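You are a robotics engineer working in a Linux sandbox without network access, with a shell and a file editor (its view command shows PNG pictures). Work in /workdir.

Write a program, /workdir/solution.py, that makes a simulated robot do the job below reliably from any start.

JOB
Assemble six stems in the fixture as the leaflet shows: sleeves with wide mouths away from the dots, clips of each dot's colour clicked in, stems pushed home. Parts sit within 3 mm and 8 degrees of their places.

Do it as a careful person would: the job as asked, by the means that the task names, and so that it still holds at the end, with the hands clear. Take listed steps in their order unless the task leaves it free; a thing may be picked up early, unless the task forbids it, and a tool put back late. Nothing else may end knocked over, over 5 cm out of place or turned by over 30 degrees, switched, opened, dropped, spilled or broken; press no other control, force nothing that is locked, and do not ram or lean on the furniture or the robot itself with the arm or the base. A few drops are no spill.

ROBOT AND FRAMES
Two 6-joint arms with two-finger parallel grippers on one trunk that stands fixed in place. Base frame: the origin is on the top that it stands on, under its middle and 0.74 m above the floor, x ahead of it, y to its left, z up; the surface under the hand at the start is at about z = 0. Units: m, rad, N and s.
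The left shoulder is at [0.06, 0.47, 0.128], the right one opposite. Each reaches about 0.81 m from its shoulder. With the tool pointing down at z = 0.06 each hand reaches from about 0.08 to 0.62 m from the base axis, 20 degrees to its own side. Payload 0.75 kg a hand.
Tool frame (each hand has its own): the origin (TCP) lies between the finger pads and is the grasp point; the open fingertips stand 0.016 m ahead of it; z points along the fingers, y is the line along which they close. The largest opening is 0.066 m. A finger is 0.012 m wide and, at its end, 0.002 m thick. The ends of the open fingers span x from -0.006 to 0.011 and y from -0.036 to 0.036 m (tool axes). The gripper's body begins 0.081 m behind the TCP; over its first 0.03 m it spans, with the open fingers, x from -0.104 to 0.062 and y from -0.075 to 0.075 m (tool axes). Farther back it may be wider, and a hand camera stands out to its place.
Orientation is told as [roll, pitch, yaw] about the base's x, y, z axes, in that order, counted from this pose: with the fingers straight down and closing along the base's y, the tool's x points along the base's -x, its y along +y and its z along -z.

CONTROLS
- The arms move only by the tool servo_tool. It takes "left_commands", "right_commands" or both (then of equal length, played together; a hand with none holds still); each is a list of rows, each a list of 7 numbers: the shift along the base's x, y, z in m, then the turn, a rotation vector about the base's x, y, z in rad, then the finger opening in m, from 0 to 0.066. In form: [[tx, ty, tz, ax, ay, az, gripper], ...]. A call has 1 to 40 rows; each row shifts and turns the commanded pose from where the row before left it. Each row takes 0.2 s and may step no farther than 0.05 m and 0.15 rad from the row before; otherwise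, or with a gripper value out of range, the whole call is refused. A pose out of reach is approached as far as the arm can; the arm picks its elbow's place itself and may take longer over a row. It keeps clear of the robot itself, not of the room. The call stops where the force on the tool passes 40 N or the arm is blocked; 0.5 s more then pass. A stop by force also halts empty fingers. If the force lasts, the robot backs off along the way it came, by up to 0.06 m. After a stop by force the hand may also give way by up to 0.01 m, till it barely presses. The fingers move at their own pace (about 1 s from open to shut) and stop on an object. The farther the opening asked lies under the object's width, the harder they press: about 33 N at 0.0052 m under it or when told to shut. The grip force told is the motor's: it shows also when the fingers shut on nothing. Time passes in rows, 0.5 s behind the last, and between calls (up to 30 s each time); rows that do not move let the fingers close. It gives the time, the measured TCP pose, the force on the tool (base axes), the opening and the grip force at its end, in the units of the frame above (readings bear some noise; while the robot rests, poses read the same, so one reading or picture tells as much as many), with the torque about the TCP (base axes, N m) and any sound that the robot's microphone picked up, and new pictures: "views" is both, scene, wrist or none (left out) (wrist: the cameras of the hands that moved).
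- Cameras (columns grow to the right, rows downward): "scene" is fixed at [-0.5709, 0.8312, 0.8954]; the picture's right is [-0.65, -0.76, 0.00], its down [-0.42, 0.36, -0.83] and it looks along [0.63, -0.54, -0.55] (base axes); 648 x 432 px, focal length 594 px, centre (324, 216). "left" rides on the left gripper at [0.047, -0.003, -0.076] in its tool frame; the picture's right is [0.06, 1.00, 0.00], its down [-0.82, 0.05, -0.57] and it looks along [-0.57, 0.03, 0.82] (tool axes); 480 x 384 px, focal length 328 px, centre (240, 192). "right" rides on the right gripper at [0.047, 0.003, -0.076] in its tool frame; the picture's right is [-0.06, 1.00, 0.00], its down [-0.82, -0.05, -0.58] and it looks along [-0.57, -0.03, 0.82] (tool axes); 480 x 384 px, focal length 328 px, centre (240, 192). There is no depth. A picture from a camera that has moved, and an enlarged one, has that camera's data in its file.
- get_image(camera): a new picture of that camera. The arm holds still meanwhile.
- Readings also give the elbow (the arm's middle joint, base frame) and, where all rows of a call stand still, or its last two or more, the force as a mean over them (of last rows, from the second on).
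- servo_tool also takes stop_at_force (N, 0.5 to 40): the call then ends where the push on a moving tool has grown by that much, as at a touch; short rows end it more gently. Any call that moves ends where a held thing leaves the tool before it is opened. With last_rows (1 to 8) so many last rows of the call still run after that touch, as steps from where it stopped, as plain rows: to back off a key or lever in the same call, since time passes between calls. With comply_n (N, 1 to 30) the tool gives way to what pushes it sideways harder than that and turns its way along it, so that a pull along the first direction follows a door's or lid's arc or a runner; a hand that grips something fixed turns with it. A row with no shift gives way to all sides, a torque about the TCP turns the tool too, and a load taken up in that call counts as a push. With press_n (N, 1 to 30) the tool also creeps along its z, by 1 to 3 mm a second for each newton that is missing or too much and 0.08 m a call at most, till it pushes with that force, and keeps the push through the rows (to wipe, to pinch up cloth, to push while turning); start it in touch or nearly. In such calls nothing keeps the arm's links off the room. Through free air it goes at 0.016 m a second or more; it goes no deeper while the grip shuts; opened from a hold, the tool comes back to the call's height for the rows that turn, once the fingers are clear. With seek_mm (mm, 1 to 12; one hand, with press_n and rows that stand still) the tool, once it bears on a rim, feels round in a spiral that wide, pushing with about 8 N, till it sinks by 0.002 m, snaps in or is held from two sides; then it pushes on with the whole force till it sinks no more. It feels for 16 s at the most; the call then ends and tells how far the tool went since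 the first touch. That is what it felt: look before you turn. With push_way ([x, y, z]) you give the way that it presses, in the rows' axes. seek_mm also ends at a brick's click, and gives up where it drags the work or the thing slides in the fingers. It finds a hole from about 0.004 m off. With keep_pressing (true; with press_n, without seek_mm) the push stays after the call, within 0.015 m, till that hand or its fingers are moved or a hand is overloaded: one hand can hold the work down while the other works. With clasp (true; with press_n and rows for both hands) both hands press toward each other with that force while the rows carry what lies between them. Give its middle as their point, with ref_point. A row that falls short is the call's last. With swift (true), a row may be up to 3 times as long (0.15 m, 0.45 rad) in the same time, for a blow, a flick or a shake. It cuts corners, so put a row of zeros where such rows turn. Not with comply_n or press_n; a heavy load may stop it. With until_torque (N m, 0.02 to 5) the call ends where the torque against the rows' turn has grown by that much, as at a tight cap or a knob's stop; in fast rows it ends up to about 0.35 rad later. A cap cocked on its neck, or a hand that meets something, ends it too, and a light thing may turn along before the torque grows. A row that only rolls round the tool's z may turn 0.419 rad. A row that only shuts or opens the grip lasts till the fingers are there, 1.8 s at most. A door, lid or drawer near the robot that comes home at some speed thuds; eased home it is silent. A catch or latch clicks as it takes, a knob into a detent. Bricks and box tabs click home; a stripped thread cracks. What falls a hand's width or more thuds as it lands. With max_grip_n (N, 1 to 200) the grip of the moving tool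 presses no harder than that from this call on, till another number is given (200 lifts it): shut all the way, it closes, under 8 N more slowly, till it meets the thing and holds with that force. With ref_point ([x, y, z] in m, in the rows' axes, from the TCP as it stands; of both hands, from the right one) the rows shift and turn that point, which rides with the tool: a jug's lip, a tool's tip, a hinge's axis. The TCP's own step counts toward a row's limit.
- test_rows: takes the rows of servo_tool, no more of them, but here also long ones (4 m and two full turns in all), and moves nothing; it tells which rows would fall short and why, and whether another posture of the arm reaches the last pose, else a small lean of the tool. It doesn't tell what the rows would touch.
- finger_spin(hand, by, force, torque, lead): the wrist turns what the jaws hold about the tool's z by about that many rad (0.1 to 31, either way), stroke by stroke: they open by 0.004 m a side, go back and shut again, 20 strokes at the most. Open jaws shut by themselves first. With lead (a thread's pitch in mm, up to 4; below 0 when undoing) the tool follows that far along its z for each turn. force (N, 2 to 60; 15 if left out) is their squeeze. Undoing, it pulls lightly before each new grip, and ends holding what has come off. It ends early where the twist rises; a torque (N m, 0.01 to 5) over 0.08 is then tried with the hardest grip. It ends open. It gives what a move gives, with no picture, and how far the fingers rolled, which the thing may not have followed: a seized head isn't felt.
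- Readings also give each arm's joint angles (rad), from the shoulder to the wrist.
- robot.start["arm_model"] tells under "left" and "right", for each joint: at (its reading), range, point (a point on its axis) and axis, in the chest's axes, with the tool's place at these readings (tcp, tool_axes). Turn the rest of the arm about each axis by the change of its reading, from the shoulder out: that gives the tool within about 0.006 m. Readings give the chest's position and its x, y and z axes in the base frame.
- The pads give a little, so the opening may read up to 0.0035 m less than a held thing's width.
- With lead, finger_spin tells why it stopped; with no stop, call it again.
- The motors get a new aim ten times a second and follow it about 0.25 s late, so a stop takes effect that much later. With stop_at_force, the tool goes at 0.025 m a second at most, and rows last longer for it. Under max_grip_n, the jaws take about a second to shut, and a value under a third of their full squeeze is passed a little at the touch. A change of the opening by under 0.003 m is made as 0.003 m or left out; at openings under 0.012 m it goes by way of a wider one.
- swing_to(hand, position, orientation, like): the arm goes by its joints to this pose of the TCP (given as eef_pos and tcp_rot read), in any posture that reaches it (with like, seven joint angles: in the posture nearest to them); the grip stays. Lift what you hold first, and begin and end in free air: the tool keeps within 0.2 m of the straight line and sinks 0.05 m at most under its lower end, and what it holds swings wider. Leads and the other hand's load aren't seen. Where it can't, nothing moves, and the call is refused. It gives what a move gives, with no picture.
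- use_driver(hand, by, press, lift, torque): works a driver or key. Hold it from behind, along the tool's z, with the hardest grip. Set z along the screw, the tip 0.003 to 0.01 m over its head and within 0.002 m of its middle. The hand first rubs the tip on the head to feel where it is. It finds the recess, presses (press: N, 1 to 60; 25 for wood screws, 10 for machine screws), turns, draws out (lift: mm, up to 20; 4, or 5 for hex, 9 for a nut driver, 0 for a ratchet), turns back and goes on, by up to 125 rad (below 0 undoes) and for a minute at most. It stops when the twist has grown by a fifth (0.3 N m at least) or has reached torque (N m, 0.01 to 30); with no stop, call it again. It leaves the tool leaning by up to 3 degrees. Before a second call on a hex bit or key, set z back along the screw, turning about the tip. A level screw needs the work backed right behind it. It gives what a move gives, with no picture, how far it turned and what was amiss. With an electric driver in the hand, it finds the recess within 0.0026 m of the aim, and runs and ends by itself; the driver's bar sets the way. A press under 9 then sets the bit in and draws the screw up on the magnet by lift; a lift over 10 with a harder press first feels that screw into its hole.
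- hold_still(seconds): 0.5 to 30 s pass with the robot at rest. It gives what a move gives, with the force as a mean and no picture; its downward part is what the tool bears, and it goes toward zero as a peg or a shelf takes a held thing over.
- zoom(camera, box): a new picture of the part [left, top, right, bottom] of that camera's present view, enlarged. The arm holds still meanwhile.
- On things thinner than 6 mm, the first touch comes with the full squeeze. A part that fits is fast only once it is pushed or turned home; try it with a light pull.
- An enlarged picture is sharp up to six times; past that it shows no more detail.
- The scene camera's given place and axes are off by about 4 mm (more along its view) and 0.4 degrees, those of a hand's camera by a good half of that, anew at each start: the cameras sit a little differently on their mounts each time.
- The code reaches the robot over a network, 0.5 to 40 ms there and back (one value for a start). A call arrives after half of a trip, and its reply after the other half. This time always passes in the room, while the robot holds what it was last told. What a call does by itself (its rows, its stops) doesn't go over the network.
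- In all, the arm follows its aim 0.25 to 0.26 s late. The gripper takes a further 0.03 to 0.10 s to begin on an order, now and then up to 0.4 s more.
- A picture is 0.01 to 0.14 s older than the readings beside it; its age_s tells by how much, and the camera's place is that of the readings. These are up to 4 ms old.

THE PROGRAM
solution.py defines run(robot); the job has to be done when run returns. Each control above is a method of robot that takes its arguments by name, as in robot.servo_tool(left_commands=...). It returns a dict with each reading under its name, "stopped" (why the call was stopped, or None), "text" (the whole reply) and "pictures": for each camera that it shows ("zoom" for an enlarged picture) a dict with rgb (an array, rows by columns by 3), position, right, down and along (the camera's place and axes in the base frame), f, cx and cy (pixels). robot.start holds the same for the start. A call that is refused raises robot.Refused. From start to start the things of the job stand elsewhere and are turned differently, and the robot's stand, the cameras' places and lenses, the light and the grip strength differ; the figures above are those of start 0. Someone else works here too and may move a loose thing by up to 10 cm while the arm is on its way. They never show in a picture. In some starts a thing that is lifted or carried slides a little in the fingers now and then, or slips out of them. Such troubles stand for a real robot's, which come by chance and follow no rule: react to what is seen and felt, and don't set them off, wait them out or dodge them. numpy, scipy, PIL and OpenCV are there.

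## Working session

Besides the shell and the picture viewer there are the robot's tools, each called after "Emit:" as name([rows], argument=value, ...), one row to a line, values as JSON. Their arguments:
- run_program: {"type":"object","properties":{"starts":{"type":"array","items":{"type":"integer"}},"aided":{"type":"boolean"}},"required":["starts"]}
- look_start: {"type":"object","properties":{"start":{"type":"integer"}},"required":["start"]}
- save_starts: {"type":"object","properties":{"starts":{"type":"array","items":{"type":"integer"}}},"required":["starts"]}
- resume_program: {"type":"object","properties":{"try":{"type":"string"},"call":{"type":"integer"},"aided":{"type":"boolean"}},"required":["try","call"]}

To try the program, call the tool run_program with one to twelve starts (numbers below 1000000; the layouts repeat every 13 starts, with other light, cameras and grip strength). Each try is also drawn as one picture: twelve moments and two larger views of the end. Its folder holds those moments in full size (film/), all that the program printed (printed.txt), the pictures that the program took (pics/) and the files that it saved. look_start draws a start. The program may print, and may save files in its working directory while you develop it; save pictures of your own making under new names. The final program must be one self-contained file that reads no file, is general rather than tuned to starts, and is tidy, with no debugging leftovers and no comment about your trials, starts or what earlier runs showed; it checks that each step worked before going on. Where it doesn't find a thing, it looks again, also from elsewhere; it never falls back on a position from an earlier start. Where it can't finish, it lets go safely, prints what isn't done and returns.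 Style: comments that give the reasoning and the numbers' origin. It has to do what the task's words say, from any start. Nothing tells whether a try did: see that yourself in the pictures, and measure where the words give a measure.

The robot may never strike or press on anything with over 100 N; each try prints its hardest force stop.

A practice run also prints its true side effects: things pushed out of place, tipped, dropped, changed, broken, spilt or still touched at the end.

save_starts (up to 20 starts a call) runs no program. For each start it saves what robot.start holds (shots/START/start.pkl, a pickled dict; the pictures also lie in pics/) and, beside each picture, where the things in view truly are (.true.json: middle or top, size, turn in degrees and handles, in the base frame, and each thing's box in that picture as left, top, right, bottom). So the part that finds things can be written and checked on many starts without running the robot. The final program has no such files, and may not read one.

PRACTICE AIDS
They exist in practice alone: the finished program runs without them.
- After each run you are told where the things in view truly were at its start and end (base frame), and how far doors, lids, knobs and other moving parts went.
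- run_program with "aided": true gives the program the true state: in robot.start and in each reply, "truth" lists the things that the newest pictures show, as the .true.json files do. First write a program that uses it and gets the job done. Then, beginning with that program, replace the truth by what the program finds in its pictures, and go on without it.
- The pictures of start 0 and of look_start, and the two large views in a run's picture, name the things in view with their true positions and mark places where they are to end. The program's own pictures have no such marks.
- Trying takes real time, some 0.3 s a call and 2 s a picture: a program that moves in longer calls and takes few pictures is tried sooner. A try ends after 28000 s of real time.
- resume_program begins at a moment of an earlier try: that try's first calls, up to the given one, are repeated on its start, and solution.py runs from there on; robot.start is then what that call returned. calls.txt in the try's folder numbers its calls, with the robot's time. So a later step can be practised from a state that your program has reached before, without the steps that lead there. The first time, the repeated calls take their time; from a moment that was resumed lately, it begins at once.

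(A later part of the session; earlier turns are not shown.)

Emit:
run_program(starts=[501,502,505,511])

```text
start 501: the program ran to its end; ended at 1188 s after 832 calls; force stops 0; side effects: none; picture: runs/088_start501/film.png
truly, at the start (base frame, m): large grey sleeve middle [0.34, -0.191, 0.013], turned -87.0 degrees; thick orange stem middle [0.214, 0.333, 0.006], turned -96.0 degrees; large grey sleeve middle [0.303, -0.414, 0.013], turned 54.0 degrees; thick orange stem middle [0.147, 0.191, 0.006], turned -98.0 degrees; large grey sleeve middle [0.426, -0.428, 0.013], turned 1.0 degrees; thick orange stem middle [0.292, 0.357, 0.006], turned -86.0 degrees; large grey sleeve middle [-0.004, -0.236, 0.013], turned 74.0 degrees; thick orange stem middle [0.34, 0.399, 0.006], turned -94.0 degrees; large grey sleeve middle [0.432, -0.166, 0.013], turned -64.0 degrees; thick orange stem middle [0.385, 0.297, 0.006], turned -89.0 degrees; large grey sleeve middle [0.473, -0.281, 0.013], turned -168.0 degrees; thick orange stem middle [0.489, 0.413, 0.006], turned -91.0 degrees; clip board middle [0.2, -0.3, 0.008], turned -96.0 degrees; cordless inspection lamp middle [0.051, 0.739, 0.238], turned -145.0 degrees
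truly, at the end (base frame, m): large grey sleeve middle [0.388, 0.001, 0.043], turned -90.0 degrees; thick orange stem middle [0.436, -0.031, 0.04], turned -90.0 degrees; large grey sleeve middle [0.291, 0.001, 0.043], turned -90.0 degrees; thick orange stem middle [0.196, -0.031, 0.04], turned -90.0 degrees; large grey sleeve middle [0.243, 0.001, 0.043], turned -90.0 degrees; thick orange stem middle [0.34, -0.031, 0.04], turned -90.0 degrees; large grey sleeve middle [0.435, 0.001, 0.043], turned -90.0 degrees; thick orange stem middle [0.388, -0.032, 0.04], turned -90.0 degrees; large grey sleeve middle [0.195, 0.001, 0.043], turned -90.0 degrees; thick orange stem middle [0.292, -0.031, 0.04], turned -90.0 degrees; large grey sleeve middle [0.34, 0.001, 0.043], turned -90.0 degrees; thick orange stem middle [0.243, -0.031, 0.04], turned -90.0 degrees; red clip middle [0.435, -0.002, 0.055], turned -91.0 degrees; blue clip middle [0.34, -0.002, 0.055], turned -89.0 degrees; blue clip middle [0.243, -0.002, 0.055], turned -88.0 degrees; green clip middle [0.291, -0.002, 0.055], turned -90.0 degrees
truly, parts that move: cordless inspection lamp switch slides from 0 (shut) to 2 (open) mm: -0 at the start, -0 to -0 on the way, -0 at the end
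Bay 2: the stem is not home.
All six stems are assembled.

start 502: the program ran to its end; ended at 1302 s after 880 calls; force stops 0; side effects: none; picture: runs/088_start502/film.png
truly, at the start (base frame, m): large grey sleeve middle [0.124, -0.052, 0.013], turned -92.0 degrees; thick orange stem middle [0.063, 0.259, 0.006], turned 161.0 degrees; large grey sleeve middle [0.513, -0.407, 0.013], turned 169.0 degrees; thick orange stem middle [0.483, 0.341, 0.006], turned 94.0 degrees; large grey sleeve middle [0.233, -0.137, 0.013], turned 1.0 degrees; thick orange stem middle [0.258, 0.307, 0.006], turned 86.0 degrees; large grey sleeve middle [0.412, -0.296, 0.013], turned -10.0 degrees; thick orange stem middle [0.352, 0.381, 0.006], turned -80.0 degrees; large grey sleeve middle [0.365, -0.172, 0.013], turned 132.0 degrees; thick orange stem middle [0.242, 0.121, 0.006], turned -167.0 degrees; large grey sleeve middle [-0.014, -0.213, 0.013], turned -111.0 degrees; thick orange stem middle [0.421, 0.289, 0.006], turned -90.0 degrees; clip board middle [0.211, -0.293, 0.008], turned -87.0 degrees; cordless inspection lamp middle [0.05, 0.739, 0.238], turned -145.0 degrees; cordless inspection lamp switch middle [0.053, 0.654, 0.032], slid to -0.0 (shut 0.0, open 0.002)
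truly, at the end (base frame, m): large grey sleeve middle [0.243, 0.001, 0.043], turned -90.0 degrees; thick orange stem middle [0.436, -0.031, 0.04], turned -90.0 degrees; large grey sleeve middle [0.34, 0.001, 0.043], turned -90.0 degrees; thick orange stem middle [0.243, -0.031, 0.04], turned -90.0 degrees; large grey sleeve middle [0.195, 0.001, 0.043], turned -90.0 degrees; thick orange stem middle [0.388, -0.031, 0.04], turned -90.0 degrees; large grey sleeve middle [0.291, 0.001, 0.043], turned -90.0 degrees; thick orange stem middle [0.291, -0.031, 0.04], turned -90.0 degrees; large grey sleeve middle [0.388, 0.001, 0.043], turned -90.0 degrees; thick orange stem middle [0.194, -0.031, 0.04], turned -90.0 degrees; large grey sleeve middle [0.435, 0.001, 0.043], turned -90.0 degrees; thick orange stem middle [0.34, -0.031, 0.04], turned -90.0 degrees; red clip middle [0.195, -0.002, 0.055], turned -91.0 degrees; blue clip middle [0.243, -0.002, 0.055], turned -88.0 degrees; red clip middle [0.435, -0.002, 0.055], turned -92.0 degrees; clip board middle [0.208, -0.291, 0.008], turned -86.0 degrees
truly, parts that move: cordless inspection lamp switch slides from 0 (shut) to 2 (open) mm: -0 at the start, -0 to -0 on the way, -0 at the end
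Bay 1: the stem can't be made out between the fingers.
Bay 1: the stem can't be made out between the fingers.
Bay 4: the sleeve has slipped out.
Bay 6: the sleeve has slipped out.
Bay 3: the right arm did not get there.
All six stems are assembled.

start 505: the program ran to its end; ended at 1239 s after 840 calls; force stops 0; side effects: none; picture: runs/088_start505/film.png
truly, at the start (base frame, m): large grey sleeve middle [0.286, -0.317, 0.013], turned -89.0 degrees; thick orange stem middle [0.12, 0.106, 0.006], turned -109.0 degrees; large grey sleeve middle [0.424, -0.494, 0.013], turned 14.0 degrees; thick orange stem middle [0.139, 0.348, 0.006], turned -1.0 degrees; large grey sleeve middle [0.314, -0.17, 0.013], turned 106.0 degrees; thick orange stem middle [0.298, 0.337, 0.006], turned -89.0 degrees; large grey sleeve middle [0.412, -0.265, 0.013], turned -111.0 degrees; thick orange stem middle [0.376, 0.203, 0.006], turned -83.0 degrees; large grey sleeve middle [0.112, -0.124, 0.013], turned -170.0 degrees; thick orange stem middle [0.489, 0.347, 0.006], turned -96.0 degrees; large grey sleeve middle [0.538, -0.356, 0.013], turned -140.0 degrees; thick orange stem middle [0.439, 0.307, 0.006], turned -91.0 degrees; clip board middle [0.202, -0.318, 0.008], turned -89.0 degrees; cordless inspection lamp middle [0.051, 0.739, 0.238], turned -145.0 degrees
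truly, at the end (base frame, m): large grey sleeve middle [0.291, 0.001, 0.043], turned -90.0 degrees; thick orange stem middle [0.194, -0.031, 0.04], turned -90.0 degrees; large grey sleeve middle [0.244, 0.001, 0.043], turned -90.0 degrees; thick orange stem middle [0.435, -0.032, 0.04], turned -90.0 degrees; large grey sleeve middle [0.387, 0.001, 0.043], turned -90.0 degrees; thick orange stem middle [0.244, -0.031, 0.04], turned -90.0 degrees; large grey sleeve middle [0.339, 0.001, 0.043], turned -90.0 degrees; thick orange stem middle [0.292, -0.031, 0.04], turned -90.0 degrees; large grey sleeve middle [0.195, 0.001, 0.043], turned -90.0 degrees; thick orange stem middle [0.388, -0.031, 0.04], turned -90.0 degrees; large grey sleeve middle [0.436, 0.001, 0.043], turned -90.0 degrees; thick orange stem middle [0.339, -0.031, 0.04], turned -90.0 degrees; red clip middle [0.436, -0.002, 0.055], turned -91.0 degrees; blue clip middle [0.244, -0.002, 0.055], turned -92.0 degrees; red clip middle [0.195, -0.002, 0.055], turned -90.0 degrees; clip board middle [0.201, -0.318, 0.008], turned -89.0 degrees
Bay 5: the sleeve does not sit in its cradle.
All six stems are assembled.

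start 511: the program ran to its end; ended at 1326 s after 913 calls; force stops 0; side effects: none; picture: runs/088_start511/film.png
truly, at the start (base frame, m): large grey sleeve middle [0.272, -0.191, 0.013], turned -84.0 degrees; thick orange stem middle [0.206, 0.293, 0.006], turned -91.0 degrees; large grey sleeve middle [0.0, -0.272, 0.013], turned 98.0 degrees; thick orange stem middle [0.245, 0.304, 0.006], turned -90.0 degrees; large grey sleeve middle [0.494, -0.407, 0.013], turned 162.0 degrees; thick orange stem middle [0.097, 0.195, 0.006], turned 129.0 degrees; large grey sleeve middle [0.405, -0.497, 0.013], turned -14.0 degrees; thick orange stem middle [0.312, 0.252, 0.006], turned -93.0 degrees; large grey sleeve middle [0.389, -0.231, 0.013], turned -32.0 degrees; thick orange stem middle [0.374, 0.32, 0.006], turned -95.0 degrees; large grey sleeve middle [0.294, -0.335, 0.013], turned 179.0 degrees; thick orange stem middle [0.483, 0.374, 0.006], turned 114.0 degrees; clip board middle [0.178, -0.273, 0.008], turned -93.0 degrees; cordless inspection lamp middle [0.051, 0.739, 0.238], turned -145.0 degrees
truly, at the end (base frame, m): large grey sleeve middle [0.388, 0.001, 0.043], turned -90.0 degrees; thick orange stem middle [0.435, -0.031, 0.04], turned -90.0 degrees; large grey sleeve middle [0.435, 0.001, 0.043], turned -90.0 degrees; thick orange stem middle [0.195, -0.031, 0.04], turned -90.0 degrees; large grey sleeve middle [0.291, 0.001, 0.043], turned -90.0 degrees; thick orange stem middle [0.243, -0.031, 0.04], turned -90.0 degrees; large grey sleeve middle [0.195, 0.001, 0.043], turned -90.0 degrees; thick orange stem middle [0.387, -0.032, 0.04], turned -90.0 degrees; large grey sleeve middle [0.339, 0.001, 0.043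], turned -90.0 degrees; thick orange stem middle [0.341, -0.031, 0.04], turned -90.0 degrees; large grey sleeve middle [0.243, 0.001, 0.043], turned -90.0 degrees; thick orange stem middle [0.289, -0.031, 0.04], turned -90.0 degrees; red clip middle [0.435, -0.002, 0.055], turned -90.0 degrees; blue clip middle [0.339, -0.002, 0.055], turned -92.0 degrees; blue clip middle [0.243, -0.002, 0.055], turned -90.0 degrees; green clip middle [0.291, -0.002, 0.055], turned -91.0 degrees
Bay 6: the sleeve does not sit in its cradle.
Bay 4: the stem is stuck.
All six stems are assembled.
```

```bash
cd /workdir && cp tmp/final_b.py solution.py && cmp solution.py tmp/final_b.py && wc solution.py && python -c "import ast;ast.parse(open('solution.py').read());print('ok')" && grep -n "MISHAP\|STEP\|CHOSE" runs/088_start502/log.txt | head -80
```

```text
  2213  15695 118352 solution.py
ok
730:[69 148s] STEP sleeve 0 real 175s
731:[69 148s]  CHOSE ('sleeve', '(-84.1,-140.9,12.5|0.0,0.0,0.6)', 'right', 0.0, '(1.6,0.0,-6.0|0.0,0.0,180.0)', 'square')
798:[92 193s] STEP clip 0 real 197s
799:[92 193s]  CHOSE ('red clip', '(-109.5,-202.3,20.0|0.0,0.0,-84.7)', 'right', 0.1, '(0.0,0.0,-2.0|0.0,0.0,180.0)', 'square')
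868:[123 228s] STEP stem 0 real 215s
869:[123 228s]  CHOSE ('stem', '(-71.1,114.5,5.5|0.0,0.0,-167.6)', 'left', 0.0, '(-48.3,0.0,-3.0|0.0,-12.0,0.0)', 'square')
906:[142 257s] MISHAP the stem can't be made out between the fingers
912:[144 259s] MISHAP the stem can't be made out between the fingers
935:[156 275s]  CHOSE ('stem', '(-191.7,86.9,5.5|0.0,0.0,-120.1)', 'left', 0.0, '(-27.5,0.0,-2.5|0.0,-18.0,0.0)', 'square')
1045:[206 336s] STEP sleeve 1 real 266s
1046:[206 336s]  CHOSE ('sleeve', '(-191.6,-53.9,12.5|0.0,0.0,-92.0)', 'right', 6.0, '(38.2,-0.8,-4.6|-10.3,14.8,-2.7)', 'SHUNT')
1068:[209 348s]  CHOSE ('sleeve', '(-167.1,-66.6,12.5|0.0,0.0,-92.6)', 'right', 9.9, '(38.7,0.0,0.3|0.0,28.0,0.0)', 'SHUNT')
1120:[228 379s]  CHOSE ('sleeve', '(-25.7,-241.2,12.5|0.0,0.0,-92.9)', 'right', 0.0, '(1.6,0.0,-6.0|0.0,0.0,180.0)', 'square')
1191:[253 415s] STEP sleeve 2 real 308s
1192:[253 415s]  CHOSE ('sleeve', '(96.1,-298.4,12.5|0.0,0.0,-10.0)', 'right', 0.0, '(1.6,0.0,-6.0|0.0,0.0,180.0)', 'square')
1261:[277 449s] STEP sleeve 3 real 328s
1262:[277 449s]  CHOSE ('sleeve', '(198.6,-409.5,12.5|0.0,0.0,169.4)', 'right', 0.2, '(0.1,0.0,-5.3|0.0,-8.0,180.0)', 'square')
1298:[288 468s] MISHAP the sleeve has slipped out
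1320:[291 470s]  CHOSE ('sleeve', '(225.6,-395.6,12.5|0.0,0.0,173.6)', 'right', 1.0, '(-1.4,0.0,-4.6|0.0,-16.0,180.0)', 'square')
1395:[318 510s] STEP sleeve 4 real 363s
1396:[318 510s]  CHOSE ('sleeve', '(48.7,-175.7,12.5|0.0,0.0,132.4)', 'right', 0.3, '(-1.4,0.0,-4.6|0.0,-16.0,180.0)', 'square')
1463:[341 546s] STEP sleeve 5 real 385s
1464:[341 546s]  CHOSE ('sleeve', '(-328.1,-215.0,12.5|0.0,0.0,-111.2)', 'right', 10.6, '(19.2,14.5,-2.0|0.0,-48.0,-90.0)', 'SHUNT')
1502:[353 572s] MISHAP the sleeve has slipped out
1556:[356 576s]  CHOSE ('sleeve', '(-161.2,-235.4,12.5|0.0,0.0,-93.4)', 'right', 1.4, '(-34.0,0.0,-6.0|0.0,0.0,180.0)', 'SHUNT')
1608:[376 606s]  CHOSE ('sleeve', '(-18.1,-233.6,12.5|0.0,0.0,-94.7)', 'right', 0.7, '(-2.7,0.0,-4.0|0.0,23.0,0.0)', 'square')
1680:[401 643s] STEP clip 1 real 443s
1681:[401 643s]  CHOSE ('blue clip', '(-103.9,-314.0,20.0|0.0,0.0,-84.9)', 'right', 5.1, '(0.7,-0.0,-1.3|0.0,8.0,180.0)', 'square')
1775:[444 696s] STEP clip 2 real 471s
1776:[444 696s]  CHOSE ('green clip', '(-102.5,-352.7,20.0|0.0,0.0,-87.4)', 'right', 5.6, '(-2.0,0.0,-0.0|0.0,23.0,0.0)', 'square')
1792:[450 711s] MISHAP the right arm did not get there
1815:[456 718s]  CHOSE ('green clip', '(-103.5,-349.8,20.0|0.0,0.0,-85.7)', 'right', 6.1, '(-2.0,0.0,-0.0|0.0,-23.0,180.0)', 'square')
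1888:[488 768s] STEP clip 3 real 513s
1889:[488 768s]  CHOSE ('blue clip', '(-105.3,-275.7,20.0|0.0,0.0,-87.2)', 'right', 3.9, '(0.0,0.0,-2.0|0.0,0.0,180.0)', 'square')
1979:[529 813s] STEP clip 4 real 538s
1980:[529 813s]  CHOSE ('green clip', '(-99.7,-389.7,20.0|0.0,0.0,-86.9)', 'right', 2.3, '(2.3,-0.0,0.3|0.0,28.0,180.0)', 'SHUNT')
2017:[547 837s]  CHOSE ('green clip', '(-30.7,-350.6,3.5|0.0,0.0,-87.0)', 'right', 1.8, '(-2.0,0.0,-0.0|0.0,23.0,0.0)', 'square')
2110:[580 882s] STEP clip 5 real 573s
2111:[580 882s]  CHOSE ('red clip', '(-108.2,-238.4,20.0|0.0,0.0,-87.8)', 'right', 7.4, '(-1.4,0.0,-0.6|0.0,-16.0,180.0)', 'square')
2185:[613 925s] STEP stem 1 real 593s
2186:[613 925s]  CHOSE ('stem', '(169.4,340.1,5.5|0.0,0.0,94.4)', 'left', 0.7, '(-48.3,0.0,-3.0|0.0,-12.0,0.0)', 'square')
2306:[665 999s] STEP stem 2 real 634s
2307:[665 999s]  CHOSE ('stem', '(40.1,374.6,5.5|0.0,0.0,-80.1)', 'left', 0.0, '(-48.3,0.0,-3.0|0.0,-12.0,0.0)', 'square')
2425:[716 1066s] STEP stem 3 real 671s
2426:[716 1066s]  CHOSE ('stem', '(109.6,280.1,5.5|0.0,0.0,-89.5)', 'left', 0.0, '(-48.3,0.0,-3.0|0.0,-12.0,0.0)', 'square')
2535:[765 1129s] STEP stem 4 real 705s
2536:[765 1129s]  CHOSE ('stem', '(-54.7,301.7,5.5|0.0,0.0,86.2)', 'left', 0.0, '(-48.3,0.0,-3.0|0.0,-12.0,0.0)', 'square')
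2645:[814 1199s] STEP stem 5 real 743s
2646:[814 1199s]  CHOSE ('stem', '(-251.0,255.4,5.5|0.0,0.0,160.9)', 'left', 0.0, '(-48.3,0.0,-3.0|0.0,-12.0,0.0)', 'square')
2754:[862 1264s] STEP last check 5 real 776s
2766:[864 1268s] STEP last check 4 real 780s
2780:[867 1273s] STEP last check 3 real 784s
2794:[870 1279s] STEP last check 2 real 789s
2808:[873 1284s] STEP last check 1 real 793s
2822:[876 1290s] STEP last check 0 real 798s
```

```bash
cd /workdir && sed -n 1775,1816p runs/088_start502/log.txt | cut -c1-260; grep -n "did not get there" solution.py
```

```text
[444 696s] STEP clip 2 real 471s
[444 696s]  CHOSE ('green clip', '(-102.5,-352.7,20.0|0.0,0.0,-87.4)', 'right', 5.6, '(-2.0,0.0,-0.0|0.0,23.0,0.0)', 'square')
[444 696s]   VIA None (-71.3,-3.5,85.2|4.5,8.7,89.9) (24.1,-277.8,89.6|-0.0,-0.1,35.0)
[445 703s]   r 10 [  98.7 -281.9    0.1] g66  -> [ 339.4 -273.3  116.9] F [4.0, 4.5, -0.7] w65.9 
[445 703s]   go (24.1,-277.8,89.6|-0.0,-0.1,35.0) off [-3.5  0.9 10.2]
[446 708s]   r 20 [-127.  -116.3  -14.7] g66  -> [ 215.9 -390.6  106.2] F [4.0, 0.7, 0.6] w65.9 
[446 708s]   go (-101.2,-380.5,90.0|-0.0,23.0,-87.4) off [ 2.8 -0.7  3.2]
[447 708s]    match clip pic447 score 0.68 n 92 d [-3.5 -0.3  0.3  0.2  0.   2.5] wh 1.00 m 0.234 0.07s
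[447 708s]    match clip pic447 score 0.37 n 96 d [ 1.5  6.3 -0.6  0.3 -0.1  1.7] wh 1.00 m 0.0108 0.04s
[447 708s]    match clip pic447 score 0.61 n 103 d [ 0.3  0.5  0.  -0.1  0.   0.7] wh 1.00 m 0.00715 0.05s
[447 708s]    match clip pic447 score 0.42 n 100 d [ 3.2 -5.3 -0.3  0.  -0.2  1.6] wh 1.00 m 0.00847 0.04s
[447 708s]   located (-103.0,-349.3,20.0|0.1,0.0,-84.9) score 0.68 hand (-98.5,-381.2,93.0|-0.8,21.5,-87.6)
[448 710s]   r 5 [ -3.6  23.2 -47.9] g66  -> [ 212.4 -368.7   61.6] F [0.7, -1.2, 3.1] w65.9 
[448 710s]   go (-102.1,-359.0,47.6|-0.0,23.0,-84.9) off [-0.  -0.6  1. ]
[449 710s]    match clip pic449 score 0.75 n 96 d [ 0.7  0.   0.2  0.2  0.1 -1.6] wh 1.00 m 0.3 0.05s
[449 710s]   located (-102.9,-349.9,20.0|0.2,0.0,-86.5) score 0.75 hand (-102.2,-359.5,48.4|-0.6,22.8,-85.6)
[450 711s]   r 3 [ -0.9   5.6 -13.7] g24  -> [ 212.2 -366.2   55. ] F [1.0, -1.1, 3.2] w23.7 {'right hand out of reach, approached as far as the arm can': "row 2 (row 2: the arm would meet the robot's body; short by 0.008 m and 0.017 rad)"}
[450 711s] MISHAP the right arm did not get there
[451 713s]   r 5 [  5.9 -21.1  52.5] g24  -> [ 213.7 -385.7  102.3] F [-0.8, 1.0, -3.8] w23.7 
[451 713s]   go (-100.4,-377.4,90.0|-0.3,22.9,-85.7) off [-0.3  1.6 -0.5]
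[451 713s]   VIA None (-100.8,-375.9,89.5|-0.3,23.4,-85.6) (24.1,-277.8,89.6|0.1,-0.0,-65.0)
[452 716s]   r 9 [127.7 106.3   2.2] g66  -> [ 343.1 -284.5  103.9] F [-3.7, -3.1, -0.6] w65.9 
[452 716s]   go (24.1,-277.8,89.6|0.1,-0.0,-65.0) off [ 1.3 -5.  -2.7]
[453 718s]   r 9 [-122.8   61.8   94. ] g66  -> [ 222.4 -220.3  192.9] F [0.7, 0.0, -4.2] w65.9 
[453 718s]   go (-95.2,-221.3,174.1|0.0,0.0,-90.0) off [0.9 2.5 1.4]
[454 718s]    match other pic454 score 0.39 n 124 d [-5.8 -1.6  0.  -0.   0.   4.4] wh 0.83 m 18.8 0.07s
[454 718s]    match other pic454 score 0.79 n 125 d [-7.3  1.5 -0.4  0.  -0.   4.1] wh 0.83 m 76.2 0.04s
[454 718s]    match other pic454 score 0.79 n 125 d [-7.1  2.  -0.4  0.1  0.   0.1] wh 0.83 m 77.7 0.04s
[455 718s]    match clip pic455 score 0.59 n 96 d [  0.5   0.1  -0.1  -0.1  -0.  -11.1] wh 1.00 m 0.0925 0.07s
[455 718s]    match clip pic455 score 0.36 n 99 d [ 2.9 -1.1 -0.  -0.1 -0.2 -9.1] wh 1.00 m 0.0081 0.04s
[455 718s]    match clip pic455 score 0.71 n 89 d [ 1.4 -0.3  0.2  0.3 -0.  -6.9] wh 1.00 m 0.203 0.04s
[455 718s]    match clip pic455 score 0.34 n 91 d [ 3.   0.9 -0.1 -0.2 -0.1 -8.7] wh 1.00 m 0.00427 0.04s
[455 718s]    match other pic454 score 0.39 n 124 d [-5.8 -1.6  0.  -0.   0.   4.4] wh 0.83 m 18.8 0.04s
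[455 718s]    match other pic454 score 0.79 n 125 d [-7.3  1.5 -0.4  0.  -0.   4.1] wh 0.83 m 76.2 0.04s
[455 718s]    match other pic454 score 0.79 n 125 d [-7.1  2.  -0.4  0.1  0.   0.1] wh 0.83 m 77.7 0.04s
[456 718s]    match clip pic456 score 0.61 n 93 d [ 2.6  0.3 -0.3 -0.1 -0.1  5.1] wh 1.00 m 0.0599 0.08s
[456 718s]    match clip pic456 score 0.38 n 98 d [ 2.9 -1.2  0.1 -0.  -0.1  4.5] wh 1.00 m 0.00869 0.04s
[456 718s]    match clip pic456 score 0.69 n 93 d [ 0.7  0.1  0.1 -0.1 -0.   2.3] wh 1.00 m 0.215 0.04s
[456 718s]    match clip pic456 score 0.42 n 91 d [ 2.3  1.9 -0.5  0.4  0.   2.3] wh 1.00 m 0.00784 0.04s
[456 718s]  known [('green clip', [-100, -390], -86, 0, 0.73), ('blue clip', [-105, -276], -87, 0, 0.77), ('red clip', [-108, -238], -87, 0, 0.76), ('stem', [169, 340], 94, 0, 0.75), ('stem', [40, 375], -80, 0, 0.77), ('stem', [110, 280], -89, 0, 0.76), ('stem
[456 718s]  CHOSE ('green clip', '(-103.5,-349.8,20.0|0.0,0.0,-85.7)', 'right', 6.1, '(-2.0,0.0,-0.0|0.0,-23.0,180.0)', 'square')
[456 718s]   VIA None (-94.3,-218.8,175.5|0.6,-1.0,-90.1) (-3.3,-405.5,89.5|-0.0,0.1,165.0)
917:            raise Mishap(f"the {self.side} arm did not get there")
```

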